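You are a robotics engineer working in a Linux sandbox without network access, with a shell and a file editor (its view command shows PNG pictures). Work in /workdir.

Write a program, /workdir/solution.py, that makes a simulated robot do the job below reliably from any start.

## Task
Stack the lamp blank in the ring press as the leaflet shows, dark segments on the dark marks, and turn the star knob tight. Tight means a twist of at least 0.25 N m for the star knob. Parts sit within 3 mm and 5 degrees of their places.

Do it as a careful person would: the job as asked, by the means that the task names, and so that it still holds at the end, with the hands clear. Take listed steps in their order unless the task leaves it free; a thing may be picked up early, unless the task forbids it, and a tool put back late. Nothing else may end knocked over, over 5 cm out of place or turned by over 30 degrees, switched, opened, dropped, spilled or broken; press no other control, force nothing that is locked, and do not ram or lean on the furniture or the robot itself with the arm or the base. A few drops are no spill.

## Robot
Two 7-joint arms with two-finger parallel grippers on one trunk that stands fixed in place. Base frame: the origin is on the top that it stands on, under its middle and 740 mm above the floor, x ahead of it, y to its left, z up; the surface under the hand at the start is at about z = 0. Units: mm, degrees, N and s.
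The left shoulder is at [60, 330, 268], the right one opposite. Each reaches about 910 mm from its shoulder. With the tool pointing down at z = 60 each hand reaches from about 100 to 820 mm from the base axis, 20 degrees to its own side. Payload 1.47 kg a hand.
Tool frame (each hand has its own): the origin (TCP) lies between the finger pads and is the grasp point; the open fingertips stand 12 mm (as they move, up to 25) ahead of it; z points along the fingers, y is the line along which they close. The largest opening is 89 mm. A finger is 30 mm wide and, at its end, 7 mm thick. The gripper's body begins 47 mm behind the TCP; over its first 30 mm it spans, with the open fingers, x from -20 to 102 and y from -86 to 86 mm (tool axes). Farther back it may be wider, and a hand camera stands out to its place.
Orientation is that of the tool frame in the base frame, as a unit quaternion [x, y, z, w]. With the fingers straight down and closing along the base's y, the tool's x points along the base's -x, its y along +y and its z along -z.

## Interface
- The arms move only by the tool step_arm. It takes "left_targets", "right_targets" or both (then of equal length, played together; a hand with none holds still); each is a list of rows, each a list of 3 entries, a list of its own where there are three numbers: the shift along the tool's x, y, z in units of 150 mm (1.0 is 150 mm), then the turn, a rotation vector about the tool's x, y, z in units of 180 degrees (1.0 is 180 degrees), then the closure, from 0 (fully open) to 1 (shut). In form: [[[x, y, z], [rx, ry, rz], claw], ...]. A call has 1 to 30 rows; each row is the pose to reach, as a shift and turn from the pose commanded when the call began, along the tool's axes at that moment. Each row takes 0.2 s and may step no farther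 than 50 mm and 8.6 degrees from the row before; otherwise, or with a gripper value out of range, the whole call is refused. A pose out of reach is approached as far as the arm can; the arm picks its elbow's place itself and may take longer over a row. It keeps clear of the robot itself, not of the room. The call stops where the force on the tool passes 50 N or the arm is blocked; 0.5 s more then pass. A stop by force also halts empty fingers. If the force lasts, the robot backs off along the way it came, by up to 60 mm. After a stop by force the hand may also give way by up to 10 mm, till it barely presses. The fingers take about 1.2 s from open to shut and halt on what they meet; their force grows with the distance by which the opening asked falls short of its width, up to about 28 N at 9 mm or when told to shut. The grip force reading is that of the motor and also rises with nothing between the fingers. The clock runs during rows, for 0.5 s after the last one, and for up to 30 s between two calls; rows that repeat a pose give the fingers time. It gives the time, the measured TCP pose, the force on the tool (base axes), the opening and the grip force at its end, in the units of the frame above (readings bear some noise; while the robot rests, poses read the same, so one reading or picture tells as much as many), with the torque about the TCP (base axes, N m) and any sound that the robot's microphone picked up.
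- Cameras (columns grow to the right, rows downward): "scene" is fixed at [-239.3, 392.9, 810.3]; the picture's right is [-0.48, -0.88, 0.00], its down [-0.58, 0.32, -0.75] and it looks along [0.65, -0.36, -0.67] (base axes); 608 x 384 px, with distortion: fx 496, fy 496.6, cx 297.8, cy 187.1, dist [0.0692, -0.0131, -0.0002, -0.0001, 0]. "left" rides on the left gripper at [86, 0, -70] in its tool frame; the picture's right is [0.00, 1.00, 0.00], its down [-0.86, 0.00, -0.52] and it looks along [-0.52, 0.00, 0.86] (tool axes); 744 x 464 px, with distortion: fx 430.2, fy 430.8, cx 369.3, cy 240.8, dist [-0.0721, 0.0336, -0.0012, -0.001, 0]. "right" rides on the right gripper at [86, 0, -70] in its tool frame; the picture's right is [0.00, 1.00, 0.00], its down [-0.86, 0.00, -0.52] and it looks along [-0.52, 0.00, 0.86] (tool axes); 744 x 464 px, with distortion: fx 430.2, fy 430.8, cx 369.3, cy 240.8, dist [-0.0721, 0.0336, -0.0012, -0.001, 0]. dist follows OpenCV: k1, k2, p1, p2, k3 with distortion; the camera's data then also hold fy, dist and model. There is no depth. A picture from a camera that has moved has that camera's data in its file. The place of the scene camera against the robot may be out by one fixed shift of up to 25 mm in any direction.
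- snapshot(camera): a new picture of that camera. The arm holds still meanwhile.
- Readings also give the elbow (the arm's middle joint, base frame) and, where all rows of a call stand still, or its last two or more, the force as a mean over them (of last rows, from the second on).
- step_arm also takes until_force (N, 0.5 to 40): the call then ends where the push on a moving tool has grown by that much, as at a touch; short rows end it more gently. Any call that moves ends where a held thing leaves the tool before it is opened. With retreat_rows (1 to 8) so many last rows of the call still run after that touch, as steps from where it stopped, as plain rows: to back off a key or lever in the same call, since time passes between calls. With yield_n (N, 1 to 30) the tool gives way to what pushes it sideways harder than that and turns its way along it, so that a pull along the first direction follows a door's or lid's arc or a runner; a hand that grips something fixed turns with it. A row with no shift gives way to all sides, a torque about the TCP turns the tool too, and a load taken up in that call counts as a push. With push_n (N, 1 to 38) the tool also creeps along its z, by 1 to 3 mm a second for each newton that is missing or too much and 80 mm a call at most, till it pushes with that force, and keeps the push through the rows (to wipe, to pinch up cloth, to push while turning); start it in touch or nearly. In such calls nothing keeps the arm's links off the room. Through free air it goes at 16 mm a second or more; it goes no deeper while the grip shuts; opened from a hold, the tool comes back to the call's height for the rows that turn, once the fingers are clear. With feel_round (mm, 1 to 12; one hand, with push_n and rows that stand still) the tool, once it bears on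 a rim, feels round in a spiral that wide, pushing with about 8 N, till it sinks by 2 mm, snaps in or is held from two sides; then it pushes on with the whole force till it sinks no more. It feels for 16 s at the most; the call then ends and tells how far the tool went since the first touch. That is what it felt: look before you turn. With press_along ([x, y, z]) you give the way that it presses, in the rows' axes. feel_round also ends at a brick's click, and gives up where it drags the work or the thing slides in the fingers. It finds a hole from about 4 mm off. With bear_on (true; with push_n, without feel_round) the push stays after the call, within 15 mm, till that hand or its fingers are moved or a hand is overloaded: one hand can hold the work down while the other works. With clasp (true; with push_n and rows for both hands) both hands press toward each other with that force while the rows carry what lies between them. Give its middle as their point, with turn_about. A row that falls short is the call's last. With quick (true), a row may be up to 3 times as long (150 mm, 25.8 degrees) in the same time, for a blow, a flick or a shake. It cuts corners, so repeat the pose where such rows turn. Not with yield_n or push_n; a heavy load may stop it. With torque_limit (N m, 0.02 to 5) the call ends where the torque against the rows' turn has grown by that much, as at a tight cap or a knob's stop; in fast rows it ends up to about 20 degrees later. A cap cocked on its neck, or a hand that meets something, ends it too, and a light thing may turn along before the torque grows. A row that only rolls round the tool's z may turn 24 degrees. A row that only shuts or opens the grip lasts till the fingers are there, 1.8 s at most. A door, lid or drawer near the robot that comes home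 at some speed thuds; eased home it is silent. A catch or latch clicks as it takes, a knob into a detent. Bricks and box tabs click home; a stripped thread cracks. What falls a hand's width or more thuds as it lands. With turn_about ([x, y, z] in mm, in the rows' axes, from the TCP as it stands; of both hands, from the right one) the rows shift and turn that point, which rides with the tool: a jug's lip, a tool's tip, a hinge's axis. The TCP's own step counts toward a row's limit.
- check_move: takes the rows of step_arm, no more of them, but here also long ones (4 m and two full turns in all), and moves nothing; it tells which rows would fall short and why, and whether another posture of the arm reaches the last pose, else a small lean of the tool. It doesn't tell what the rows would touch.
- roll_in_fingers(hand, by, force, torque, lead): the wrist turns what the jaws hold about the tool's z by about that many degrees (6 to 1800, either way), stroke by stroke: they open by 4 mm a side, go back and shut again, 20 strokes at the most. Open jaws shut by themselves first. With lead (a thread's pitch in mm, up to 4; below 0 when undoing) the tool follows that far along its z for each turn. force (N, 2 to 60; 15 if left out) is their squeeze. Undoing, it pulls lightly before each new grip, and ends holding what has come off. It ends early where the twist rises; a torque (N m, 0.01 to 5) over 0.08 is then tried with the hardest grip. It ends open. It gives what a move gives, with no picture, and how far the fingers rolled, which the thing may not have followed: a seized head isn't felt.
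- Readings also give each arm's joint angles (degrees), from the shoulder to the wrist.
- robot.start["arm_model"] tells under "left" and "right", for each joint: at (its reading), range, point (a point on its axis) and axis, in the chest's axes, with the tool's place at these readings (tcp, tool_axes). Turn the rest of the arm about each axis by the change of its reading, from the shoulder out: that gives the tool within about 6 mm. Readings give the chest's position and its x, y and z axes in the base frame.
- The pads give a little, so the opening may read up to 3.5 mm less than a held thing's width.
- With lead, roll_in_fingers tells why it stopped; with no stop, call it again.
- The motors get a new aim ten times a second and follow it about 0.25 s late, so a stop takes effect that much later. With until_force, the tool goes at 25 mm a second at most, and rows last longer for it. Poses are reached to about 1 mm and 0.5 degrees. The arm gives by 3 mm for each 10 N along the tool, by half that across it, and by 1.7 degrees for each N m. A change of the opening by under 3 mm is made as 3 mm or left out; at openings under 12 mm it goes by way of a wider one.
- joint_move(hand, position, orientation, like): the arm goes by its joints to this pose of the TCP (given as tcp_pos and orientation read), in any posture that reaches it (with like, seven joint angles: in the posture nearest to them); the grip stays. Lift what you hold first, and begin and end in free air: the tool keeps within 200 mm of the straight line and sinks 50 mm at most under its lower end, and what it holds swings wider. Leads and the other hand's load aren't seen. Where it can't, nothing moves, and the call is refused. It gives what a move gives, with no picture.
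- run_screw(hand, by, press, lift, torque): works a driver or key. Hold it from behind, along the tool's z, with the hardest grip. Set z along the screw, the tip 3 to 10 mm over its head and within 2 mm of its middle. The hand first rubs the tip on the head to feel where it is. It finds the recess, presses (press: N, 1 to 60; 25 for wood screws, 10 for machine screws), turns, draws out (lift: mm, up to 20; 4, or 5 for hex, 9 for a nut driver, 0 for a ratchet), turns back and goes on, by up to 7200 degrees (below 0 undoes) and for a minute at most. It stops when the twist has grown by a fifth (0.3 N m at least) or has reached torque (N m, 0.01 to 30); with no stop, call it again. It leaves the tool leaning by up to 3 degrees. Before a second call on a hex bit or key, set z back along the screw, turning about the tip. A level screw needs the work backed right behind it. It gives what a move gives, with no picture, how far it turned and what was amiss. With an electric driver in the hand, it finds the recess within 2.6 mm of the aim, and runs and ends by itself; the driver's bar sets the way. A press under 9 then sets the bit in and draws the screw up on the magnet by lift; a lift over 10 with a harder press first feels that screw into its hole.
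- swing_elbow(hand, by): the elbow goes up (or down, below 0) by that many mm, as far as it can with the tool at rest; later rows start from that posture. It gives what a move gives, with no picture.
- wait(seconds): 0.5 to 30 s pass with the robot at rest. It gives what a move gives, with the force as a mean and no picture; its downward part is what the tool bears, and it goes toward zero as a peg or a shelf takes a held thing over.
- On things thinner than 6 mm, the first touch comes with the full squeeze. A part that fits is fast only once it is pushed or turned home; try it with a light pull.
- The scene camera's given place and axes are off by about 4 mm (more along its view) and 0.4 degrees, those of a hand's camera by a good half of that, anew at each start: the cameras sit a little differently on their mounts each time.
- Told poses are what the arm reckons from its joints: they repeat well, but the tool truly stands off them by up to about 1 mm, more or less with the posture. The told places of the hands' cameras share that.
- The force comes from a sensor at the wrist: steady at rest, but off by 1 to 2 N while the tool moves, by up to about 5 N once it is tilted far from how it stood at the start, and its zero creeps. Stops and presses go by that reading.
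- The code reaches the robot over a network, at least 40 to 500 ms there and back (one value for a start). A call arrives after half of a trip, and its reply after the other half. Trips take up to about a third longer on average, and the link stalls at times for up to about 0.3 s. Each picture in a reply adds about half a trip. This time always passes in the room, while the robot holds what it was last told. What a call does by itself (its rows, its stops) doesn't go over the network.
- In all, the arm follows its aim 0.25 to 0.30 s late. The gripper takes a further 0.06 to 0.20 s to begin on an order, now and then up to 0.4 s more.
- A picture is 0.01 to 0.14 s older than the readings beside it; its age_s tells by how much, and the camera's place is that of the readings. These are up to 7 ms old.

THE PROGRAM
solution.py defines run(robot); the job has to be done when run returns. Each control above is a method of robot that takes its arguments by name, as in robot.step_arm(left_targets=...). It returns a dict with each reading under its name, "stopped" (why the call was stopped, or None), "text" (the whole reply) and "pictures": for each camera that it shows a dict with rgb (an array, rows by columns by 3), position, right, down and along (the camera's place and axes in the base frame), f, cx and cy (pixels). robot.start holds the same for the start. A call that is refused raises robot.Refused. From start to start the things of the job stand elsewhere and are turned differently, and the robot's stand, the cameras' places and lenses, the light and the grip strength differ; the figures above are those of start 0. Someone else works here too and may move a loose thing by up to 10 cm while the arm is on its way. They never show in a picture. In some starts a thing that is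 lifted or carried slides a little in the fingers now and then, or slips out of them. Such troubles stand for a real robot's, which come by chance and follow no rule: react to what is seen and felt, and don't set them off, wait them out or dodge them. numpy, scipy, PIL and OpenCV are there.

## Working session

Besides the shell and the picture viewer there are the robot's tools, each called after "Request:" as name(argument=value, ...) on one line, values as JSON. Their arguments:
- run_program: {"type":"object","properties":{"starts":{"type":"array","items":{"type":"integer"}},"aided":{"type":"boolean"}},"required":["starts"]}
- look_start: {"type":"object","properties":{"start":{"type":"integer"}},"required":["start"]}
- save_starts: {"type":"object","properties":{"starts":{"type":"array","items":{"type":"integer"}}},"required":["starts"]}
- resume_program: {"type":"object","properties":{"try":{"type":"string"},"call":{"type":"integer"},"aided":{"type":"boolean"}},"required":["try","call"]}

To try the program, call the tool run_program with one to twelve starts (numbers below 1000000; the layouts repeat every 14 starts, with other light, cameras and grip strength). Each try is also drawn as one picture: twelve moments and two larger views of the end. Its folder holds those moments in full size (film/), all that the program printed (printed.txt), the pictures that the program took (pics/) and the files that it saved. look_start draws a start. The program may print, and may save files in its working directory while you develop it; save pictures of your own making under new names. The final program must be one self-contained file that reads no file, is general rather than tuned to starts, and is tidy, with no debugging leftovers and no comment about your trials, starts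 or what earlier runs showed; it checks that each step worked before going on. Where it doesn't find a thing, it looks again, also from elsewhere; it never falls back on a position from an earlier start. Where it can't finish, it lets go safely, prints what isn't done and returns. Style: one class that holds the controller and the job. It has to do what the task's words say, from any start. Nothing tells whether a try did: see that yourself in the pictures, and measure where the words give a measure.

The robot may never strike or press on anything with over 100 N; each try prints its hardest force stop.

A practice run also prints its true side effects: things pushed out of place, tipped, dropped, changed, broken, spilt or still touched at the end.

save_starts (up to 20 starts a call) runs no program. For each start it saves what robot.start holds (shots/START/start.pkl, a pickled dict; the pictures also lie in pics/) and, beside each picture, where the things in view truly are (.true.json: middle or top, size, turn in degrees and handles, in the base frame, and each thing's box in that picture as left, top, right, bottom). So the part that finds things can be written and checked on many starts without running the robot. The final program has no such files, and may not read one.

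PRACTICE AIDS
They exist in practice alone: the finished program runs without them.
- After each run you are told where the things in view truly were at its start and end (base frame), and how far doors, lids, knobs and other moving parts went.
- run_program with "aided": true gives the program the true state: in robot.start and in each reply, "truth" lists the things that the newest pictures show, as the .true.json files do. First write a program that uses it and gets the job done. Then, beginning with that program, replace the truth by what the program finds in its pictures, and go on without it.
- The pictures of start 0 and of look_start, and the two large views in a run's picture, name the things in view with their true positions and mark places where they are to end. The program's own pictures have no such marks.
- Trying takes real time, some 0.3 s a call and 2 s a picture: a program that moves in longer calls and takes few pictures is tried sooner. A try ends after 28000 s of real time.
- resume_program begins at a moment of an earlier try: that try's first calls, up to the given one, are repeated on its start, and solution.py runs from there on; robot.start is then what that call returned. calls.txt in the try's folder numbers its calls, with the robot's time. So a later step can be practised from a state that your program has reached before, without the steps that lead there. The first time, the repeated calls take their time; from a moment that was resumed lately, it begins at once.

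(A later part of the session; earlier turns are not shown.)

```bash
cd /workdir && cat src/e_plan.py
```

```text
# ---------------------------------------------------------------- keeping clear

HOVER = 62.0
JOINT_WEIGHT = np.array([1.0, 1.2, 0.8, 0.8, 0.45, 0.5, 0.25])
TABLE = solid(pose((0, 0, -500)), (3000, 3000, 500))
CEILING = solid(pose((0, 0, 1350)), (3000, 3000, 500))


def hand_balls(opening):
    """Balls that cover a gripper and its camera, as rows of centre (tool axes) and radius."""
    side = np.array([(0, 24, -126, 42), (3, 27, -75, 42), (0, opening / 2 + 28, -52, 26), (0, opening / 2 + 10, -20, 23),
                     (0, opening / 2 + 5, fingertip(opening) - 12, 20)])
    return np.vstack([side, side * (1, -1, 1, 1), [(-32, 0, -100, 42), (89, 0, -83, 27), (56, 0, -110, 29)]])


def load_balls(bodies):
    """Balls that cover held solids, which are given in tool axes."""
    rows = []
    for body in bodies:
        half = body.half + (body.radius, body.radius, 0)
        counts = np.ceil(half / 22).astype(int)
        cells = (np.indices(counts).reshape(3, -1).T * 2 + 1 - counts) * half / counts
        cells = cells[gap_to(solid(np.eye(4), body.half, body.radius), cells) < 2]
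        rows.append(np.c_[carry(body.frame, cells), np.full(len(cells), 0.8 * norm(half / counts))])
    return np.vstack(rows + [np.zeros((0, 4))])


def hand_points(opening):
    """Points that cover the surface of a gripper and its camera, in tool axes."""
    points = []
    for low, high in finger_boxes(opening) + BODY_BOXES:
        lines = [np.linspace(a, b, int((b - a) / 9) + 2) for a, b in zip(low, high)]
        grid = np.stack(np.meshgrid(*lines), -1).reshape(-1, 3)
        points.append(grid[((grid == low) | (grid == high)).any(1)])
    return np.vstack(points)


def part_points(kind):
    return np.vstack([edges_of(outline, z, 6)[:, :3] for outline, bottom, top in prisms(kind) for z in (bottom, top)]
                     + [at_height(outline, top) for outline, _, top in prisms(kind)])


def all_balls(hand, joints, carried):
    """Centres and radii of the balls of an arm and of those that it carries."""
    origins, axes = link_frames(hand, joints)
    centres = origins[..., None, 6, :] + np.einsum('...ij,nj->...ni', axes[..., 6, :, :], carried[:, :3])
    return np.concatenate([arm_balls(hand, joints), centres], -2), np.r_[ARM_BALLS[:, 4], carried[:, 3]]


def make_gauge(hand, keep_off, carried, other=None):
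    """A function that tells, for sets of joint angles, by how much each ball is farther than need be from each
    obstacle. keep_off lists (solid, distance); other holds the balls of the other arm."""
    links = np.r_[BALL_LINK, np.full(len(carried), 6)]
    moving = np.arange(len(links)) > 3
    one, two = np.nonzero((links[:, None] < 2) & (links > 3) | (links[:, None] == 3) & (links == 6))

    def gauge(joints):
        centres, radii = all_balls(hand, np.atleast_2d(joints), carried)
        slack = [norm(centres[:, one] - centres[:, two]) - radii[one] - radii[two] - 8]
        centres, radii = centres[:, moving], radii[moving]
        slack += [gap_to(body, centres) - radii - distance for body, distance in keep_off]
        if other is not None:
            slack.append((norm(centres[:, :, None] - other[0][3:]) - other[1][3:]).min(2) - radii - 28)
        return np.concatenate(slack, 1)
    return gauge


def joint_distance(one, other):
    return norm((np.asarray(one) - other) * JOINT_WEIGHT)


def nearness(one, other):
    """1 for the same posture, falling to 0 for quite different ones."""
    return np.exp(-(joint_distance(one, other) / 28) ** 2)


def strain(joints):
    """A cost for joints near their stops and for an arm near full stretch."""
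    room = np.minimum(joints - JOINT_RANGE[:, 0], JOINT_RANGE[:, 1] - joints)
    return (np.maximum(32 - room, 0) ** 2).sum(-1) / 12 + np.maximum(50 - joints[..., 3], 0) ** 2 / 10


def find_path(gauge, start, goals, random, rounds=500):
    """Joint angles that lead by straight steps from start to one of the goals, or None.

    What is too near an obstacle at either end may stay that near, but come no nearer.
    """
    floor = np.minimum(0, np.minimum(gauge(start)[0], gauge(goals).min(0)) - 1.5)

    def free_part(a, b):
        line = np.linspace(a, b, int(joint_distance(a, b) / 1.5) + 2)[1:]
        blocked = np.flatnonzero((gauge(line) < floor).any(1))
        return line if len(blocked) == 0 else line[:max(blocked[0] - 1, 0)], len(blocked) == 0

    def grow(tree, target):
        near = tree[int(np.argmin(joint_distance([path[-1] for path in tree], target)))]
        line, whole = free_part(near[-1], target)
        if len(line):
            tree.append(near + [line[-1]])
        return len(line) > 0, whole

    for goal in goals:
        if free_part(start, goal)[1]:
            return [start, goal]
    trees = [[[start]], [[goal] for goal in goals]]
    for k in range(rounds):
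        between = start + (goals[random.integers(len(goals))] - start) * random.random()
        target = between + random.normal(size=7) * min(8 + 0.25 * k, 70) / JOINT_WEIGHT ** 0.5
        one, other = trees[k % 2], trees[1 - k % 2]
        if grow(one, np.clip(target, JOINT_RANGE[:, 0] + 12, JOINT_RANGE[:, 1] - 12))[0] and grow(other, one[-1][-1])[1]:
            path = trees[0][-1] + trees[1][-1][-2::-1]
            break
    else:
        return None
    for _ in range(40):
        if len(path) > 2:
            i, j = sorted(random.choice(len(path) - 1, 2, replace=False))
            a, b = (path[n] + (path[n + 1] - path[n]) * random.random() for n in (i, j))
            if free_part(a, b)[1]:
                path = path[:i + 1] + [a, b] + path[j + 1:]
    short = [0]
    while short[-1] < len(path) - 1:
        short.append(next(j for j in range(len(path) - 1, short[-1], -1)
                          if j == short[-1] + 1 or free_part(path[short[-1]], path[j])[1]))
    return [path[n] for n in short]


def lowered(hand, joints, in_tool, z):
    """The nearest posture in which a load hangs level with its foot at z, over the same place; else the same one."""
    load = tool_pose(hand, joints) @ in_tool
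    tipping = np.cross(load[:3, 2], (0, 0, 1))
    tool = pose((*load[:2, 3], z), Rotation.from_rotvec(tipping).as_matrix() @ load[:3, :3]) @ inverse(in_tool)
    near = np.vstack([postures(hand, tool, joints[6] + np.arange(-30, 31, 2.0), 12), np.full(7, 1e3)])
    distances = joint_distance(near, joints)
    return near[distances.argmin()] if distances.min() < 70 else joints


def low_path(hand, gauge, path, in_tool):
    """Bends a path so that its load stays level and low, as far as that leaves the path free."""
    points = [path[0]]
    for start, end in zip(path, path[1:]):
        length = norm(np.diff(link_frames(hand, np.linspace(start, end, 20))[0][:, 6], axis=0)).sum()
        points += list(np.linspace(start, end, int(max(length / 130, joint_distance(start, end) / 45)) + 2)[1:])
    first, last = (tool_pose(hand, joints) @ in_tool for joints in (path[0], path[-1]))
    floor = np.minimum(0, gauge(np.array(points)).min(0) - 3)
    for k in list(range(1, len(points) - 1)) * 2:
        load = tool_pose(hand, points[k]) @ in_tool
        z = max([HOVER + 8] + [end[2, 3] + 40 - apart(load, end) for end in (first, last) if end[2, 3] > 2 * HOVER])
        for height in z + np.array([0, 30, 70, 120]):
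            joints = lowered(hand, points[k], in_tool, height) if height < load[2, 3] + 10 else points[k]
            if (gauge(np.linspace(joints, [points[k - 1], points[k + 1]], 12).reshape(-1, 7)) >= floor).all():
                points[k] = joints
                break
    return points


def hand_gap(tools, points, bodies):
    """The least distance of tool points from solids, on the straight way through some tool poses."""
    cloud = [carry(tools[0], points)]
    for start, end in zip(tools, tools[1:]):
        count = int(norm(end[:3, 3] - start[:3, 3]) / 14) + 1
        cloud += list(np.linspace(carry(start, points), carry(end, points), count + 1)[1:])
    cloud = np.vstack(cloud)
    middle = (cloud.min(0) + cloud.max(0)) / 2
    extent = norm(cloud - middle).max()
    return min([gap_to(body, cloud).min() for body in bodies if gap_to(body, middle) < extent + 20], default=20.0)


# ---------------------------------------------------------------- places to look from

def viewing_pose(target, yaw, lean, distance):
    """A tool pose in which the hand's camera looks at a point from a distance."""
    axes = tool_axes(yaw, lean)
    return pose(target - axes @ (distance * CAMERA_AXIS + CAMERA_PLACE), axes)


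def sureness(eye, places):
    """The chance that a part in plain view at each of some places is found."""
    return 0.97 - 0.8 * ramp(norm(places - eye), 400, 900)


def in_sight(tool, places, bodies):
    """For each of some places, the chance that a part there is found from a tool pose, with solids in the way."""
    eye = carry(tool, CAMERA_PLACE)
    x, y, z = ((places - eye) @ tool[:3, :3] @ turn(1, -31.3)).T
    inside = np.flatnonzero((np.abs(y) < 0.75 * z) & (x < 0.45 * z) & (x > -0.3 * z))
    sights = np.linspace(places[inside], eye, 12)[1:]
    free = np.min([gap_to(body, sights).min(0) for body in bodies], 0) > 12
    return np.isin(np.arange(len(places)), inside[free]) * sureness(eye, places)


# ---------------------------------------------------------------- grips

def make_grip(kind, centre, across, width, lean, depth, short=False):
    """A grip that closes along the direction across, with the pads' lowest corner that deep under the part's top.
    Its tool pose is in the part's frame. The middle of what the pads cover lies at centre; in a short grip only their
    front reaches it. Its doubt is a cost for all that makes it less sure."""
    axes, usual = tool_axes(across - 90, lean), min(KINDS[kind].height - 1.8, 15.5)
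    x, back = np.meshgrid(np.linspace(-15, 15, 31), np.arange(41.0))
    pad = np.c_[x.ravel(), 0 * x.ravel(), fingertip(width) - back.ravel()] @ axes.T
    lowest = pad[pad[:, 2].argmin()]
    covered = pad[pad[:, 2] < lowest[2] + depth]
    middle = lowest - 3 * turn(2, across - 90)[:, 0] if short else (covered.min(0) + covered.max(0)) / 2
    doubt = 1.5 * abs(lean - 36) * (kind != 'star knob' or lean != 0) + 40 * (width > KINDS[kind].width) + 30 * short
    return Record(tool=pose((*(centre - middle[:2]), KINDS[kind].height - depth - lowest[2]), axes), width=width,
                  lean=lean, doubt=doubt + 9 * max(usual - depth, 0))


def fitting_grips(kind):
    """The grips with which a part can be put in the press; the hand leans so that it passes the rod."""
    size, middle = KINDS[kind], np.zeros(2)
    if 'segment' in kind:
        return [make_grip(kind, np.array([0, side * aside]), 90 + 90 * side, size.width, lean, depth) for side in (-1, 1)
                for lean, depth, aside in ((36, 15.5, 0), (45, 15.5, 0), (55, 8, 13))]
    if kind == 'star knob':
        return [make_grip(kind, middle, 30, size.width, 0, 16)]
    return [make_grip(kind, middle, 0, size.width, lean, min(size.height - 1.8, 17)) for lean in (41, 50)]


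def fetching_grips(kind):
    """All grips that can move a part about the table, the surest first."""
    size = KINDS[kind]
    holds = [(np.zeros(2), across, size.width) for across in ((30, 0) if kind == 'star knob' else (0,))]
    if 'segment' in kind:
        holds = [(np.array(centre), across + half_turn, width) for half_turn in (0, 180) for centre, across, width in
                 (((0, 0), 0, 30), ((4, 4.6), 67.5, 57.4), ((4, -4.6), 112.5, 57.4), ((13, 0), 90, 62))]
    depths = {min(size.height - 1.8, depth) for depth in (17 if kind == 'shoulder disc' else 20, 13, 7)}
    grips = [make_grip(kind, *hold, lean, depth, short) for hold in holds for lean in (-25, 0, 20, 38, 48, 56, 63)
             for depth in depths for short in (False, True)[:1 + (lean > 30 and depth > 7)]]
    return sorted(grips, key=lambda grip: grip.doubt)


def symmetries(kind, step=20):
    """Turns about the upright that leave a part looking the same."""
    return (0,) if 'segment' in kind else range(0, 360, 60) if kind == 'star knob' else range(0, 360, step)
```

```bash
cd /workdir && cat src/f_job.py; cat dev.py ed.py lk.py
```

```text
# ---------------------------------------------------------------- the job

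STROKE = 210.0
TRAVEL_COST = 0.4


class LampBlankJob:
    """Looks round, plans each move against what it has seen, and builds the stack part by part."""

    def __init__(self, robot):
        self.robot, self.state = robot, robot.start
        self.random = np.random.default_rng(1)
        self.closure = {hand: 0.0 for hand in HANDS}
        self.mounts = {hand: np.zeros(6) for hand in HANDS}
        self.grey = {hand: np.float32(1) for hand in HANDS}
        self.press = self.sides = self.card = self.held = None
        self.loose, self.stack, self.sightings, self.mishaps = [], [], [], []
        self.places, self.unseen, self.tight = np.zeros((0, 3)), np.zeros(0), False

    # ------------------------------------------------------------ readings

    def tool(self, hand):
        return pose(self.state[hand + '_tcp_pos'], Rotation.from_quat(self.state[hand + '_orientation']).as_matrix())

    def joints(self, hand):
        return np.array(self.state[hand + '_joint angles'], float)

    def opening(self, hand):
        return float(self.state[hand + '_opening'])

    def force(self, hand):
        return np.array(self.state[hand + '_wrist_force'], float)

    def wound(self, hand):
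        """The last joint's angle, counted as a roll of the tool."""
        return self.joints(hand)[6] * JOINT_SIGN[hand][6]

    # ------------------------------------------------------------ moving

    def rows_to(self, hand, goals, step):
        """Rows that lead in straight lines through some tool poses."""
        rows, last = [], np.zeros(6)
        for goal in goals:
            move = inverse(self.tool(hand)) @ goal
            end = np.r_[move[:3, 3], Rotation.from_matrix(move[:3, :3]).as_rotvec(degrees=True)]
            count = int(max(norm((end - last)[:3]) / step, norm((end - last)[3:]) / 8)) + 1
            rows += [[list(row[:3] / 150), list(row[3:] / 180), self.closure[hand]]
                     for row in np.linspace(last, end, count + 1)[1:]]
            last = end
        return rows

    def slide(self, hand, *goals, step=25.0, **stops):
        """Moves the tool straight through some poses; tells whether it got there without a stop."""
        self.state = self.robot.step_arm(**{hand + '_targets': self.rows_to(hand, goals, step)[:30]}, **stops)
        return not self.state['stopped'] and norm(self.tool(hand)[:3, 3] - goals[-1][:3, 3]) < 4

    def roll(self, hand, by, step=21.0, **stops):
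        """Turns the tool about its own z, which is clockwise where it points down."""
        angles = np.linspace(0, by, int(abs(by) / step) + 2)[1:]
        rows = [[[0, 0, 0], [0, 0, angle / 180], self.closure[hand]] for angle in angles]
        self.state = self.robot.step_arm(**{hand + '_targets': rows}, **stops)

    def set_jaws(self, hand, opening):
        self.closure[hand] = float(np.clip(1 - opening / FULL_OPENING, 0, 1))
        self.state = self.robot.step_arm(**{hand + '_targets': [[[0, 0, 0], [0, 0, 0], self.closure[hand]]]})

    def swing(self, hand, joints, splits=3):
        """One move by the joints, made in halves if it is refused; tells whether the arm came to stand as planned."""
        goal = tool_pose(hand, joints)
        try:
            self.state = self.robot.joint_move(hand=hand, position=list(goal[:3, 3]), like=list(joints),
                                               orientation=list(Rotation.from_matrix(goal[:3, :3]).as_quat()))
        except self.robot.Refused:
            halfway = (self.joints(hand) + joints) / 2
            return splits > 0 and self.swing(hand, halfway, splits - 1) and self.swing(hand, joints, splits - 1)
        astray = norm(arm_balls(hand, self.joints(hand)) - arm_balls(hand, joints)).max()
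        return not self.state['stopped'] and astray < 45 and norm(self.tool(hand)[:3, 3] - goal[:3, 3]) < 5

    def follow(self, hand, path):
        """Follows a path in pieces so short that the arm's own way between their ends is the planned one."""
        for start, end in zip(path, path[1:]):
            tcp = link_frames(hand, np.linspace(start, end, 20))[0][:, 6]
            pieces = max(np.abs((end - start) / (40, 30, 40, 40, 60, 50, 150)).max(), norm(np.diff(tcp, axis=0)).sum() / 260)
            if not all(self.swing(hand, joints) for joints in np.linspace(start, end, int(pieces) + 2)[1:]):
                return False
        return True

    def travel(self, hand, options):
        """Takes the arm round all obstacles to the best of some postures. Gives its index, or None."""
        penalty = np.zeros(len(options.cost))
        for _ in range(4):
            cost = options.cost + penalty + TRAVEL_COST * joint_distance(options.joints, self.joints(hand))
            best = np.argsort(cost)[:8]
            best = best[cost[best] < cost[best[0]] + 25]
            self.make_way(hand, options.joints[best[:1]])
            gauge = self.gauge(hand)
            best = best[gauge(options.joints[best]).min(1) > -13] if len(best) > 1 else best
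            path = find_path(gauge, self.joints(hand), options.joints[best], self.random) if len(best) else None
            loaded = self.held and self.held.hand == hand
            if path is not None and self.follow(hand, low_path(hand, gauge, path, self.held.frame) if loaded else path):
                return int(np.argmin(joint_distance(options.joints, path[-1])))
            if loaded and not self.holds():
                break
            self.mishaps.append((hand, options.joints[np.argmin(cost)]))
            penalty += 80 * nearness(options.joints, options.joints[np.argmin(cost)])
        return None

    def make_way(self, hand, goals):
        """Folds the other arm away if it stands near the way to some postures."""
        other = HANDS[hand == 'left']
        centres, radii = all_balls(hand, np.linspace(self.joints(hand), goals, 6), self.carried(hand))

        def room_left(joints):
            """The room beside the other arm's outer links along the way, and beside its shoulder at the end."""
            its_centres, its_radii = all_balls(other, joints, self.carried(other))
            room = (norm(centres[..., None, :] - its_centres) - radii[:, None]).min((1, 2)) - its_radii
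            return np.r_[room[:, 11:].min(), room[-1, 4:11].min()]

        def crowding(joints):
            return (np.maximum(((160, 80), (36, 36)) - room_left(joints), 0) * ((2, 4), (20, 30))).sum()

        if (room_left(self.joints(other)) < (70, 40)).any():
            rests = self.rests(other)
            cost = rests.cost + np.array([crowding(joints) for joints in rests.joints])
            if cost.min() < crowding(self.joints(other)) - 20:
                cost += TRAVEL_COST * joint_distance(rests.joints, self.joints(other))
                gauge = self.gauge(other)
                for index in np.argsort(cost)[:4]:
                    path = find_path(gauge, self.joints(other), rests.joints[index:index + 1], self.random, 250)
                    if path is not None and self.follow(other, path):
                        break

    def rests(self, hand):
        """Free postures with the hand pointing down, well above the table and if possible over it."""
        joints = self.random.uniform((-160, -50, -50, 70, 0, -25, 0), (160, 40, 50, 155, 0, 25, 0), (1500, 7))
        joints[:, 5] += 180 - joints[:, 3] - joints[:, 1]
        joints = joints * JOINT_SIGN[hand] + np.eye(7)[6] * self.joints(hand).clip(-120, 120)
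        slack, tcp = self.gauge(hand)(joints).min(1), link_frames(hand, joints)[0][:, 6]
        cost = np.maximum(30 - slack, 0) + 1e3 * (slack < -8) + np.maximum(230 - tcp[:, 2], 0) + strain(joints)
        cost += 0.3 * np.maximum(-inside_table(self.press, self.sides, tcp), 0)
        best = np.argsort(cost)[:300]
        return Record(joints=joints[best], cost=cost[best])

    # ------------------------------------------------------------ what there is to keep clear of

    def card_bodies(self):
        return [] if self.card is None else card_solids(self.card)

    def stack_bodies(self):
        return [body for part in self.stack for body in part_solids(part.kind, part.frame)]

    def room_bodies(self, hand):
        """Walls and the fixed parts of the robot, each with the distance to keep from it."""
        other = HANDS[hand == 'left']
        fixed = TRUNK + PEDESTALS[other] + PEDESTALS[hand][2:] + [post(*SHOULDER[other][:2], 66, 340, 210)]
        return [(wall, 24) for wall in side_solids(self.press, self.sides)] + [(body, 18) for body in fixed] + [(CEILING, 0)]

    def table_bodies(self):
        """The table, with room for any part that lies on it, and what stands higher on it."""
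        x, y = self.press[:2, 3]
        tall = [post(x, y, ROD_RADIUS, ROD_TOP)] + [post(x, y, 84, 45)] * bool(self.stack)
        tall += [body for part in self.stack[8:] for body in part_solids(part.kind, part.frame)]
        return [(TABLE, 42)] + [(body, 15) for body in tall] + [(body, 18) for body in self.card_bodies()]

    def carried(self, hand, held=None):
        held = held or self.held
        if held and held.hand == hand:
            return np.vstack([hand_balls(held.width), load_balls(part_solids(held.kind, held.frame))])
        return hand_balls(self.opening(hand))

    def gauge(self, hand, planned=None):
        """The gauge for an arm as things stand or, for a planned load, with the other arm out of the way.
        A load also has to stay low, over the table and fairly upright."""
        other, held = HANDS[hand == 'left'], planned or self.held
        gauge = make_gauge(hand, self.room_bodies(hand) + self.table_bodies(), self.carried(hand, held),
                           None if planned else all_balls(other, self.joints(other), self.carried(other)))

        def loaded(joints):
            origins, axes = link_frames(hand, np.atleast_2d(joints))
            return np.c_[gauge(joints), 340 - origins[:, 6, 2], inside_table(self.press, self.sides, origins[:, 6]),
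                         300 * (axes[:, 6, 2] @ held.frame[:3, 2] - 0.6)]
        return loaded if held and held.hand == hand else gauge

    # ------------------------------------------------------------ planning

    def approaches(self, hand, ways, opening, bodies, load=(), tolls=None):
        """The postures from which the hand can follow one of some ways, each a list of tool poses, with their costs.
        The ways may have tolls, which add to these."""
        carried = np.vstack([hand_balls(opening), load_balls(load)])
        room = make_gauge(hand, self.room_bodies(hand), carried)
        above, low = (make_gauge(hand, self.table_bodies(), balls) for balls in (carried, carried[:0]))
        points, found = hand_points(opening), []
        for index, tools in enumerate(ways):
            last = postures(hand, tools[-1])
            gap = hand_gap(tools, points, bodies) if len(last) else 0
            joints = postures(hand, tools[0])[::2] if gap > 2.5 else []
            if len(joints) == 0:
                continue
            chain, slack = joints, np.minimum(room(joints).min(1), above(joints).min(1) + 30)
            usable, cost = above(joints).min(1) > -11, strain(joints) + 4 * max(9 - gap, 0)
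            cost += 0 if tolls is None else tolls[index]
            for tool in tools[1:]:
                following = np.vstack([postures(hand, tool), np.full(7, 1e3)])
                jumps = joint_distance(chain[:, None], following)
                chain, usable = following[jumps.argmin(1)], usable & (jumps.min(1) < 40)
                slack = np.minimum(slack, np.minimum(room(chain).min(1), low(chain).min(1) + 6))
                cost += strain(chain) / (len(tools) - 1) + 2 * np.maximum(jumps.min(1) - 18, 0)
            cost += np.maximum(30 - slack, 0) ** 2 / 12
            cost += sum(60 * nearness(joints, shunned) for whose, shunned in self.mishaps if whose == hand)
            found += [(cost[k], index, joints[k]) for k in np.argsort(cost) if usable[k] and slack[k] > -8][:40]
        found = sorted(found, key=lambda item: item[0])[:360]
        if not found:
            return None
        cost, index, joints = map(np.array, zip(*found))
        return Record(cost=cost, index=index, joints=joints)

    def neighbours(self, but=None):
        """The solids that a hand near the table has to miss."""
        parts = [body for part in self.loose if part is not but for body in part_solids(part.kind, part.frame)]
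        grown = [solid(body.frame, body.half, skin=5) for body in self.card_bodies()]
        return parts + grown + press_solids(self.press) + PEDESTALS['left'] + PEDESTALS['right'] + HULLS + TRUNK[:2]

    def seats(self, kind):
        """The free places of a kind of part in the press."""
        if 'segment' not in kind:
            top = self.stack[-1].frame[2, 3] + KINDS[self.stack[-1].kind].height
            return [raised(self.press, top)]
        seats = [self.press @ flat_pose(0, 0, 90 * k + 45 * (kind == 'pale segment')) @ pose((SLOT_RADIUS, 0, PLATE_TOP))
                 for k in range(4)]
        return [seat for seat in seats if all(apart(seat, part.frame) > 20 for part in self.stack)]

    @staticmethod
    def ways_in(kind, seat):
        """Lists of poses through which a part can go to its seat; it is aimed from the second.
        Segments come in from outside over the fence, so that they wedge their neighbours apart; where room is short
        out there, they lean in a little."""
        if 'segment' in kind:
            return [[seat @ pose((x, 0, z), turn(1, -tip)) for x, z in ((start, 80), (out, 46), (out, 8), (0, 8), (0, 0))]
                    for start, out, tip in ((28, 6, 0), (8, 6, 0), (3, 3, 3.5))]
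        return [[raised(seat, ROD_TOP + above - seat[2, 3]) for above in (45, 20)] + [seat]]

    def plan_put(self, hand, kind, in_tool, width, spot=None):
        """Options for taking a held part to a spot on the table or, with none given, to a seat in the press."""
        places = [place @ flat_pose(0, 0, yaw) for place in (self.seats(kind) if spot is None else [spot])
                  for yaw in (range(0, 360, 20) if kind == 'star knob' else symmetries(kind))]
        if spot is None:
            ways = [way for place in places for way in self.ways_in(kind, place)]
            bodies = [body for body in self.neighbours() if body.frame[2, 3] + body.half[2] > FENCE_TOP + 1]
        else:
            ways, bodies = [[raised(place, HOVER), place] for place in places], self.neighbours() + self.stack_bodies()
        options = self.approaches(hand, [[frame @ inverse(in_tool) for frame in way] for way in ways], width + 2,
                                  bodies, part_solids(kind, in_tool), [12 * tilt_of(way[-1]) for way in ways])
        return options and Record(**vars(options), ways=ways)

    def plan_grip(self, hand, part, grip):
        """Options for taking a part with a grip, from straight above if there is room, else along the fingers."""
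< truncated lines 259-266 >
...           ways = [[shifted(tool, away), tool] for tool, away in zip(tools, aways)
                    if hand_gap([part.frame, shifted(part.frame, away)], points, real) > least]
            options = self.approaches(hand, ways, grip.width + play, bodies)
            if options:
                options.cost += 40 * (play < 18) + 20 * slant + grip.doubt
                return Record(**vars(options), ways=ways, hand=hand, part=part, grip=grip, play=play, spot=None)
        return None

    def best_plan(self, pairs, limit=np.inf):
        """The cheapest of some pairs of a pick and a put that have a free way between them and cost less than limit.
        The pick's costs then include what follows."""
        choices = [Record(pick=pick, put=put, first=TRAVEL_COST * joint_distance(pick.joints, self.joints(pick.hand))[:, None],
                          cost=pick.cost[:, None] + put.cost + TRAVEL_COST * joint_distance(pick.joints[:, None], put.joints))
                   for pick, put in pairs if pick and put]
        for _ in range(6 * bool(choices)):
            choice = min(choices, key=lambda choice: (choice.first + choice.cost).min())
            pick, put, totals = choice.pick, choice.put, choice.first + choice.cost
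            i, j = np.unravel_index(totals.argmin(), totals.shape)
            if totals[i, j] > limit:
                break
            load = Record(hand=pick.hand, kind=pick.part.kind, frame=inverse(pick.grip.tool), width=pick.grip.width)
            path = find_path(self.gauge(pick.hand, load), pick.joints[i], put.joints[j:j + 1], self.random, 150)
            like_pick = nearness(pick.joints, pick.joints[i])
            if path is not None:
                return Record(**{**vars(pick), 'cost': choice.cost.min(1) + 200 * (like_pick < 0.2)}, total=totals[i, j])
            choice.cost += 400 * np.outer(like_pick, nearness(put.joints, put.joints[j])) ** 0.25
        return None

    def plan_transfer(self, parts):
        """How to bring one of some like parts into the press: straight or, where that is awkward, by way of a spot
        where it is gripped anew."""
        kind = parts[0].kind
        puts = [(hand, grip, self.plan_put(hand, kind, inverse(grip.tool), grip.width))
                for hand in HANDS for grip in fitting_grips(kind)]
        puts = [entry for entry in puts if entry[2]]
        if not puts:
            return None
        best = self.best_plan((self.plan_grip(hand, part, grip), put) for part in parts for hand, grip, put in puts)
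        least = min(put.cost.min() + grip.doubt for _, grip, put in puts)
        for part in parts:
            if best is None or best.total > least + 190:
                best = self.plan_fetch(part, puts, least, np.inf if best is None else best.total - 30) or best
        return best

    def plan_fetch(self, part, puts, least, limit):
        """A plan that takes a part to a spot from which it goes into the press at not much over the least cost."""
        picks = (self.plan_grip(hand, part, grip) for grip in fetching_grips(part.kind) for hand in HANDS)
        picks = sorted(islice(filter(None, picks), 12), key=lambda pick: pick.cost.min())[:5]
        if not picks or picks[0].cost.min() + least > limit:
            return None
        others, self.loose, plan = self.loose, [other for other in self.loose if other is not part], None
        for k, spot in enumerate(self.spots(part, {hand for hand, _, _ in puts}, picks[0].hand)):
            there = Record(kind=part.kind, frame=spot)
            onward = self.best_plan(((self.plan_grip(hand, there, grip), put) for hand, grip, put in puts), least + 130 + 2 * k)
            plan = onward and self.best_plan(((pick, self.plan_put(pick.hand, part.kind, inverse(pick.grip.tool),
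                                                                   pick.grip.width, spot)) for pick in picks))
            if plan:
                plan.spot, plan.total = spot, plan.total + onward.cost.min()
                break
        self.loose = others
        return plan if plan and plan.total < limit else None

    def spots(self, part, takers, bringer):
        """Free places on the table, those first that both arms concerned reach with ease."""
        points = level_grid(flat_pose(300, 0), 600, 30, 10).reshape(-1, 3)
        size = norm(prisms(part.kind)[0][0]).max()
        bodies = self.neighbours(part) + TRUNK
        room = np.min([gap_to(body, points) for body in bodies] + [inside_table(self.press, self.sides, points) - 40], 0) - size

        def unease(hand):
            return np.maximum(np.abs(norm(points[:, :2] - SHOULDER[hand][:2]) - 470) - 90, 0)

        cost = np.min([unease(hand) for hand in takers], 0) + unease(bringer) + 2 * np.maximum(90 - room, 0)
        cost += 0.1 * norm(points - self.press[:3, 3]) + 1e4 * (room < 15)
        cost += 30 * (norm(points[:, None] - self.places[self.unseen > 0.5]) < size + 30).sum(1)
        chosen = []
        for point in points[np.argsort(cost)[:int((cost < 1e4).sum())]]:
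            if len(chosen) < 20 and all(norm(point - other) > 70 for other in chosen):
                chosen.append(point)
        return [flat_pose(*point[:2], yaw) for point in chosen
                for yaw in (range(0, 360, 45) if 'segment' in part.kind else (0,))]
"""Development wrapper: logging, saved looks, saved states for resume."""
import sys,time,pickle,os,json,traceback,functools
sys.path.insert(0,'/workdir')
import numpy as np
import lamp
from lamp import *
np.set_printoptions(precision=1,suppress=True,linewidth=200)
LOG=open('log.txt','w'); T0=time.time()
def log(*a): print(*a,file=LOG,flush=True)
def fmt(T):
    return 'None' if T is None else f'({T[0,3]:.1f},{T[1,3]:.1f},{T[2,3]:.1f} y{yaw_of(T):.1f} t{tilt_of(T):.1f})'
class Spy:
    def __init__(s,robot): s.r=robot; s.start=robot.start; s.Refused=robot.Refused; s.n=0; s.last=robot.start; s.truth=robot.start.get('truth'); s.pic=None
    def __getattr__(s,name):
        f=getattr(s.r,name)
        def call(**k):
            s.n+=1
            try: o=f(**k)
            except s.r.Refused as e:
                log(f'  #{s.n} {name} REFUSED {e}')
                if name=='joint_move':
                    j=JOB[0]; h=k['hand']; line=np.linspace(j.joints(h),k['like'],12); g=j.gauge(h)(line); T=link_frames(h,line)[0][:,6]
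                    log('     from',j.joints(h),'to',np.array(k['like']),'p',np.array(k['position']),f'slack {g.min():.0f} idx{g.min(0).argmin()} sink{T[[0,-1],2].min()-T[:,2].min():.0f}')
                raise
            if 'truth' in o: s.truth=o['truth']
            if name=='snapshot': s.pic=o['pictures'][k['camera']]; return o
            s.last=o
            h=k.get('hand') or ('left' if 'left_targets' in k else 'right')
            ex={a:b for a,b in k.items() if a not in('press_along','left_targets','right_targets','position','orientation','like','hand')}
            rows=len(k.get(h+'_targets',[]))
            extra=[l for l in o['text'].split('\n') if l and not any(l.startswith(x) for x in('t:','left_','right_','chest','truth','right joints','left joints','stopped in'))]
            if name=='joint_move': ex='dq%.0f'%np.abs(np.array(o[h+'_joint angles'])-k['like']).max()
            log(f"  #{s.n} t{o['t']:.0f} {name[:5]} {h[0]} {rows or ''} {ex or ''} p{np.array(o[h+'_tcp_pos'])} F{np.array(o[h+'_wrist_force'])} M{np.array(o[h+'_wrist_torque'])*100} op{o[h+'_opening']} g{o[h+'_grip_force']}",('STOP '+str(o['stopped']).split(';')[0]) if o['stopped'] else '',' | '.join(extra)[:400])
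            j=JOB[0]
            if j is not None and j.sides is not None:
                j.state=o; g=make_gauge(h,j.room_bodies(h)+j.table_bodies()[-2:]*(j.card is not None),j.carried(h)[:0],all_balls(HANDS[h=='left'],j.joints(HANDS[h=='left']),j.carried(HANDS[h=='left'])))(j.joints(h))[0]
                if g.min()<-10: log(f'   NEAR {g.min():.0f} idx{g.argmin()} J{j.joints(h)}')
            return o
        return call
def state(j): return {k:v for k,v in vars(j).items() if k not in('robot','state','survey')}
def short(x):
    if isinstance(x,np.ndarray): return fmt(x) if x.shape==(4,4) else str(x) if x.size<9 else f'arr{x.shape}'
    if isinstance(x,Record):
        if hasattr(x,'rgb'): return 'view'
        if hasattr(x,'grip'): return f'plan[{x.hand} {short(x.part)} lean{x.grip.lean} w{x.grip.width} play{x.play} c{getattr(x,"total",0):.0f} spot{short(x.spot)}]'
        if hasattr(x,'kind'): return x.kind+fmt(x.frame)
        if hasattr(x,'cost'): return f'opts{len(x.cost)} c{x.cost.min():.0f}'
        return 'rec'
    if isinstance(x,(list,tuple)): return '['+' '.join(map(short,x))+']'
    if isinstance(x,float): return f'{x:.2f}'
    return str(x)
def trace(owner,name,enter=False,skip=1):
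    f=getattr(owner,name)
    @functools.wraps(f)
    def g(*a,**k):
        t=time.time()
        if enter: log(f'{name}({" ".join(map(short,a[skip:]))}) real{time.time()-T0:.0f}')
        r=f(*a,**k)
        log(f' {name}{"" if enter else short(a[skip:])} -> {short(r)}'+(f' [{time.time()-t:.0f}s]' if time.time()-t>3 else '')); return r
    setattr(owner,name,g)
J=LampBlankJob
for n in('pick','put_in','search'): trace(J,n,True)
for n in('plan_transfer','touch_down','sight_press','forget','suspect','thread_on','seat_segment','screw_on','leave_seated','carry_to','find_rod','tighten'):
    if hasattr(J,n): trace(J,n)
_tr=J.travel
def travel(s,hand,options):
    r=_tr(s,hand,options)
    if r is None:
        log(' TRAVEL FAILED',hand); pickle.dump((state(s),{k:x for k,x in s.state.items() if k not in('pictures','text')},hand,options),open(f'travel{s.robot.n}.pkl','wb'))
    return r
J.travel=travel
_look=J.look; LOOKS=[]
def look(s,hand,picture=None):
    v=_look(s,hand,picture); r=s.robot
    LOOKS.append(pickle.dumps(dict(n=r.n,hand=hand,caller=sys._getframe(1).f_code.co_name,pic={k:x for k,x in r.pic.items() if k!='rgb'},job=state(s),state={k:x for k,x in s.state.items() if k not in('pictures','text')},truth=r.truth)))
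    os.makedirs('looks',exist_ok=True); open(f'looks/{r.n:03d}.pkl','wb').write(LOOKS.pop()); cv2.imwrite(f'looks/{r.n:03d}.png',r.pic['rgb'][...,::-1])
    log(f'  #{r.n} look {hand} by {sys._getframe(1).f_code.co_name}'); return v
J.look=look
_la=lamp.lies_at
def lies_at(view,mask,kind,seat):
    o,_,top=prisms(kind)[-1]; f,sh,c=fit_edges([view],[mask],edges_of(o,top,2.5),seat,(3,3,0.3,1e-3,1e-3,4),(6,4,3,2,2),faint=True)
    r=_la(view,mask,kind,seat); log(f' lies_at {r} share{sh:.2f} off{apart(f,seat):.1f}',fmt(seat),true_near(kind,seat)); return r
lamp.lies_at=lies_at
_fh=lamp.fit_hold
def fit_hold(view,kind,in_tool):
    r=_fh(view,kind,in_tool); tool=view.tool
    d=None if r is None else np.r_[r[:3,3]-in_tool[:3,3],Rotation.from_matrix(r[:3,:3]@in_tool[:3,:3].T).as_rotvec(degrees=True)]
    log(' fit_hold change',d,'world',fmt(tool@(in_tool if r is None else r)),true_near(kind,tool@in_tool)); return r
lamp.fit_hold=fit_hold
SPY=[None]; JOB=[None]
def true_near(kind,F):
    T=SPY[0].truth
    if not T: return ''
    T=T['things'] if isinstance(T,dict) else T
    T=[t for t in T if t['name'][:4]==kind[:4] or kind=='washer' and 'washer' in t['name']]
    if not T: return 'true: none'
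    t=min(T,key=lambda t:norm(np.array(t['centre'])-F[:3,3])); return f"true {t['centre']} yaw{wrap(t['yaw']-90*('segm' in kind)):.0f} tilt{t['tilt']}"
_ts=J.take_stock
def take_stock(s,views):
    before={id(p):p.frame for p in s.loose}; keep=list(s.loose); r=_ts(s,views)
    for p in s.loose:
        if id(p) not in before: log('  new',short(p),true_near(p.kind,p.frame))
        elif before[id(p)] is not p.frame: log('  upd',short(p),f'by {apart(p.frame,before[id(p)]):.1f}',true_near(p.kind,p.frame))
    return r
J.take_stock=take_stock
STUCK=[]
_np=J.next_part
def next_part(s):
    os.makedirs('states',exist_ok=True); pickle.dump(state(s),open(f'states/{s.robot.n:03d}.pkl','wb'))
    log(f'=== state {s.robot.n} stack {len(s.stack)} loose {len(s.loose)} unseen {s.unseen.sum():.0f}')
    if len(s.stack)>=CONF.get('stop',99): raise RuntimeError('dev stop')
    STUCK.append(len(s.stack))
    if STUCK.count(len(s.stack))>CONF.get('stuck',12): raise RuntimeError('dev stuck')
    return _np(s)
J.next_part=next_part
CONF=json.load(open('/workdir/conf.json'))
def run(robot):
    spy=SPY[0]=Spy(robot); j=JOB[0]=J(spy)
    if CONF.get('state') and robot.start['t']>0:
        vars(j).update(pickle.load(open(CONF['state'],'rb'))); spy.n=int(os.path.basename(CONF['state'])[:3]); j.survey=lambda:True
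        if 'left_tcp_pos' not in j.state: j.state=spy.wait(seconds=0.5)
    try:
        if CONF.get('script'): exec(open(CONF['script']).read(),{**globals(),'j':j,'robot':spy})
        else: j.run()
    except RuntimeError as e: log('ABORT',e)
    except Exception: log(traceback.format_exc()); print(traceback.format_exc()[-200:])
    log('END stack',len(j.stack),f'real {time.time()-T0:.0f}s'); print('stack',len(j.stack),f'real {time.time()-T0:.0f}')
def sub(p,a,b,n=1):
    p='/workdir/'+(p if '.' in p else __import__('glob').glob(f'/workdir/src/{p}_*.py')[0][9:])
    s=open(p).read(); assert a in s,(p,a); open(p,'w').write(s.replace(a,b) if n==0 else s.replace(a,b,n))
def cut(p,a,b,new):
    """replace from marker a up to (not including) marker b"""
    p='/workdir/'+(p if '.' in p else __import__('glob').glob(f'/workdir/src/{p}_*.py')[0][9:])
    s=open(p).read(); i=s.index(a); k=s.index(b,i+1) if b else len(s); open(p,'w').write(s[:i]+new+s[k:])
import pickle,glob,sys,os,numpy as np,cv2
import build
from lamp import *
from cam import save,grid
np.set_printoptions(precision=2,suppress=True,linewidth=180)
class R0:
    start={}
def rundir(r): return r if '/' in str(r) else glob.glob(f'/workdir/runs/{r}*')[0]
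def load(run,n):
    d=pickle.load(open(f'{rundir(run)}/looks/{int(n):03d}.pkl','rb')); j=LampBlankJob(R0); vars(j).update(d['job']); j.state=d['state']
    pic=dict(d['pic'],rgb=cv2.imread(f'{rundir(run)}/looks/{int(n):03d}.png')[...,::-1].copy()); v=j.look(d['hand'],pic); v.raw=pic['rgb']; v.caller=d['caller']; j.truth=d['truth']
    return j,v
def dots(im,v,frame,edges,col):
    for u in project(v,carry(frame,edges[:,:3])): cv2.circle(im,tuple(np.round(u*4).astype(int)),4,col,-1,cv2.LINE_AA,2)
def overlay(j,v,gain=1.0):
    im=np.clip(v.raw*gain,0,255).astype(np.uint8)
    cv2.drawContours(im,cv2.findContours(v.clear,cv2.RETR_LIST,cv2.CHAIN_APPROX_NONE)[0],-1,(0,255,0),1)
    if j.press is not None: dots(im,v,j.press,press_edges(),(0,255,255))
    for p in j.loose+j.stack: dots(im,v,p.frame,part_edges(p.kind),(255,0,255))
    if j.held: dots(im,v,j.tool(j.held.hand)@j.held.frame,part_edges(j.held.kind),(255,255,0))
    return im
if __name__=='__main__':
    ims=[]
    for n in sys.argv[2:]:
        run,n=n.split(':') if ':' in n else (sys.argv[1],n)
        j,v=load(run,n); im=overlay(j,v); cv2.putText(im,f'{n} {v.caller}',(5,20),0,.6,(255,255,0),2); ims.append(im)
    save('a',grid(ims,2) if len(ims)>1 else ims[0])
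```

```bash
cd /workdir && grep -n "def plan_grip" -A 18 src/f_job.py; cat t26.py | head -40; cat ev.py; cat lg.sh; ls runs | tail -30; nproc; free -g
```

```text
257:    def plan_grip(self, hand, part, grip):
258-        """Options for taking a part with a grip, from straight above if there is room, else along the fingers."""
259-        tools = [part.frame @ flat_pose(0, 0, yaw) @ grip.tool for yaw in symmetries(part.kind)]
260-        tools = [tool for tool in tools if len(postures(hand, tool))]
261-        bodies, points = self.neighbours(part) + self.stack_bodies(), part_points(part.kind)
262-        real = [body for body in bodies if not any(body is hull for hull in HULLS)]
263-        least = min(hand_gap([part.frame], points, real) - 0.5, 5)
264-        for play, slant in ((18, 0), (9, 0), (18, 1), (9, 1)) if tools else ():
265-            aways = [np.array([*(slant * -tool[:2, 2] * HOVER), HOVER]) for tool in tools]
266-            ways = [[shifted(tool, away), tool] for tool, away in zip(tools, aways)
267-                    if hand_gap([part.frame, shifted(part.frame, away)], points, real) > least]
268-            options = self.approaches(hand, ways, grip.width + play, bodies)
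269-            if options:
270-                options.cost += 40 * (play < 18) + 20 * slant + grip.doubt
271-                return Record(**vars(options), ways=ways, hand=hand, part=part, grip=grip, play=play, spot=None)
272-        return None
273-
274-    def best_plan(self, pairs, limit=np.inf):
275-        """The cheapest of some pairs of a pick and a put that have a free way between them and cost less than limit.
from lk import *
import sys
NM={'dark s':'dark segment','pale s':'pale segment','should':'shoulder disc','large ':'large ring','middle':'middle ring','small ':'small ring','thick ':'washer','star k':'star knob'}
rows={}
for run in sys.argv[1:]:
  for d in glob.glob(f'/workdir/runs/{run}*'):
    for f in sorted(glob.glob(d+'/looks/*.pkl')):
        n=int(os.path.basename(f)[:3])
        if pickle.load(open(f,'rb'))['caller'] not in('pick','search'): continue
        j,v=load(d,n); m=table_mask(v,mask_without(v,press_solids(j.press)+j.stack_bodies()+j.card_bodies(),3),j.press,j.sides)
        T=j.truth['things'] if isinstance(j.truth,dict) else j.truth
        for t in T or []:
            k=NM.get(t['name'][:6])
            if not k or t['tilt']>2 or t['centre'][2]>19: continue
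            F=flat_pose(*t['centre'][:2],t['yaw']-90*('segm' in k))
            if share_shown(v,m,k,F)>0.8 and norm(v.frame[:3,3]-F[:3,3])<600:
                col=top_colour([v],[m],k,F)
                if col is None: continue
                r,g,b=col; rows.setdefault(k,[]).append((col.mean(),(r-g)/(r+g+.08),(g-b)/(g+b+.08)))
pickle.dump(rows,open('/tmp/cols.pkl','wb'))
for k,r in rows.items():
    r=np.array(r); r=np.c_[r,r[:,1]-0.6*r[:,2]]; print(k,len(r),*[np.percentile(c,[0,2,50,98,100]) for c in r.T])
"""notable events in logs: python3 ev.py 024 [024_start2 ...]"""
import sys,glob,re,numpy as np
for pat in sys.argv[1:]:
  for d in sorted(glob.glob(f'/workdir/runs/{pat}*' if '_' not in pat else f'/workdir/runs/{pat}')):
    out=[]; st='-'; n=0
    for l in open(d+'/log.txt'):
        m=re.match(r'=== state (\d+) stack (\d+)',l)
        if m: st=m[2]
        m=re.match(r'  #(\d+)',l)
        if m: n=m[1]
        e=None
        if l.startswith('search'): e='search'
        elif 'feel_round' in l: e='feel'+(re.search(r'touch: (\[.*?\])',l)[1].replace(' ','') if 'touch: ' in l else '')
        elif re.match(r' (pick|seat_segment|thread_on|screw_on|leave_seated|tighten).*-> False',l): e=l.split('[')[0].split()[0]+'-FAIL'
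        elif 'TRAVEL FAILED' in l: e='travel-FAIL'
        elif 'REFUSED' in l: e='refused'
        elif l.startswith(' forget'): e='forget:'+l[8:].split('(')[0]
        elif l.startswith('   NEAR'): e='near'+l.split()[1]+l.split()[2]
        elif 'leant' in l or 'blocked' in l: e='LEANT:'+l[l.index(' g'):][7:90].strip()
        elif 'sound' in l or 'thud' in l or 'left the' in l: e='SOUND:'+l[l.index(' g'):][7:110].strip()
        elif l.startswith(' fit_hold change'):
            if 'None' in l: e='hold?'
            else:
                v=np.array(l[l.index('[')+1:l.index(']')].split(),float)
                if np.linalg.norm(v[:3])>3 or abs(v[4])>1: e='slid(%.0f,%.0f,%.0fdeg)'%(v[0],v[2],v[4])
        elif l.startswith('pick') and 'spotNone' not in l: e='fetch'
        elif l.startswith('  upd') and float(re.search(r' by ([\d.]+)',l)[1])>8: e='moved%s:%s'%(re.search(r' by ([\d.]+)',l)[1],l[6:].split('(')[0])
        elif l.startswith(' plan_transfer') and '-> None' in l: e='NOPLAN'
        elif l.startswith('Traceback'): e='CRASH'
        elif l.startswith('END'): e=l.strip()
        if e and not (out and out[-1].split(' ',1)[1][:4]==e[:4]=='near'): out.append(f's{st}#{n} {e}')
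    print(d.split('/')[-1],'; '.join(out)[:1800])
# usage: lg.sh RUN from to [width]
awk -v a=$2 -v b=$3 '{ if (match($0,/^  #[0-9]+/)) n=substr($0,4,RLENGTH-3)+0; if (n>=a && n<=b) print }' runs/$1/log.txt | sed -e "s/ M\[[^]]*\]//" -e "s/the force on the tool changed by as much as was asked/force/" -e "s/'until_force': /uf/" -e "s/ t0.0)/)/g" -e "s/ (\(left\|right\) hand)//" -e "s/plan_transfer\[.*\]\] ->/plan ->/" | cut -c1-${4:-170}
015_start6
016_start12
017_start12
018_start12
019_start12
020_start12
021_start12
022_start12
023_start12
024_start0
024_start2
024_start4
024_start5
024_start7
024_start9
025_start7
026_start29
026_start30
026_start36
026_start37
026_start38
026_start39
027_start36
028_start36
029_start42
029_start43
029_start44
029_start49
029_start50
029_start53
2
               total        used        free      shared  buff/cache   available
Mem:               3           0           3           0           0           3
Swap:              0           0           0
```

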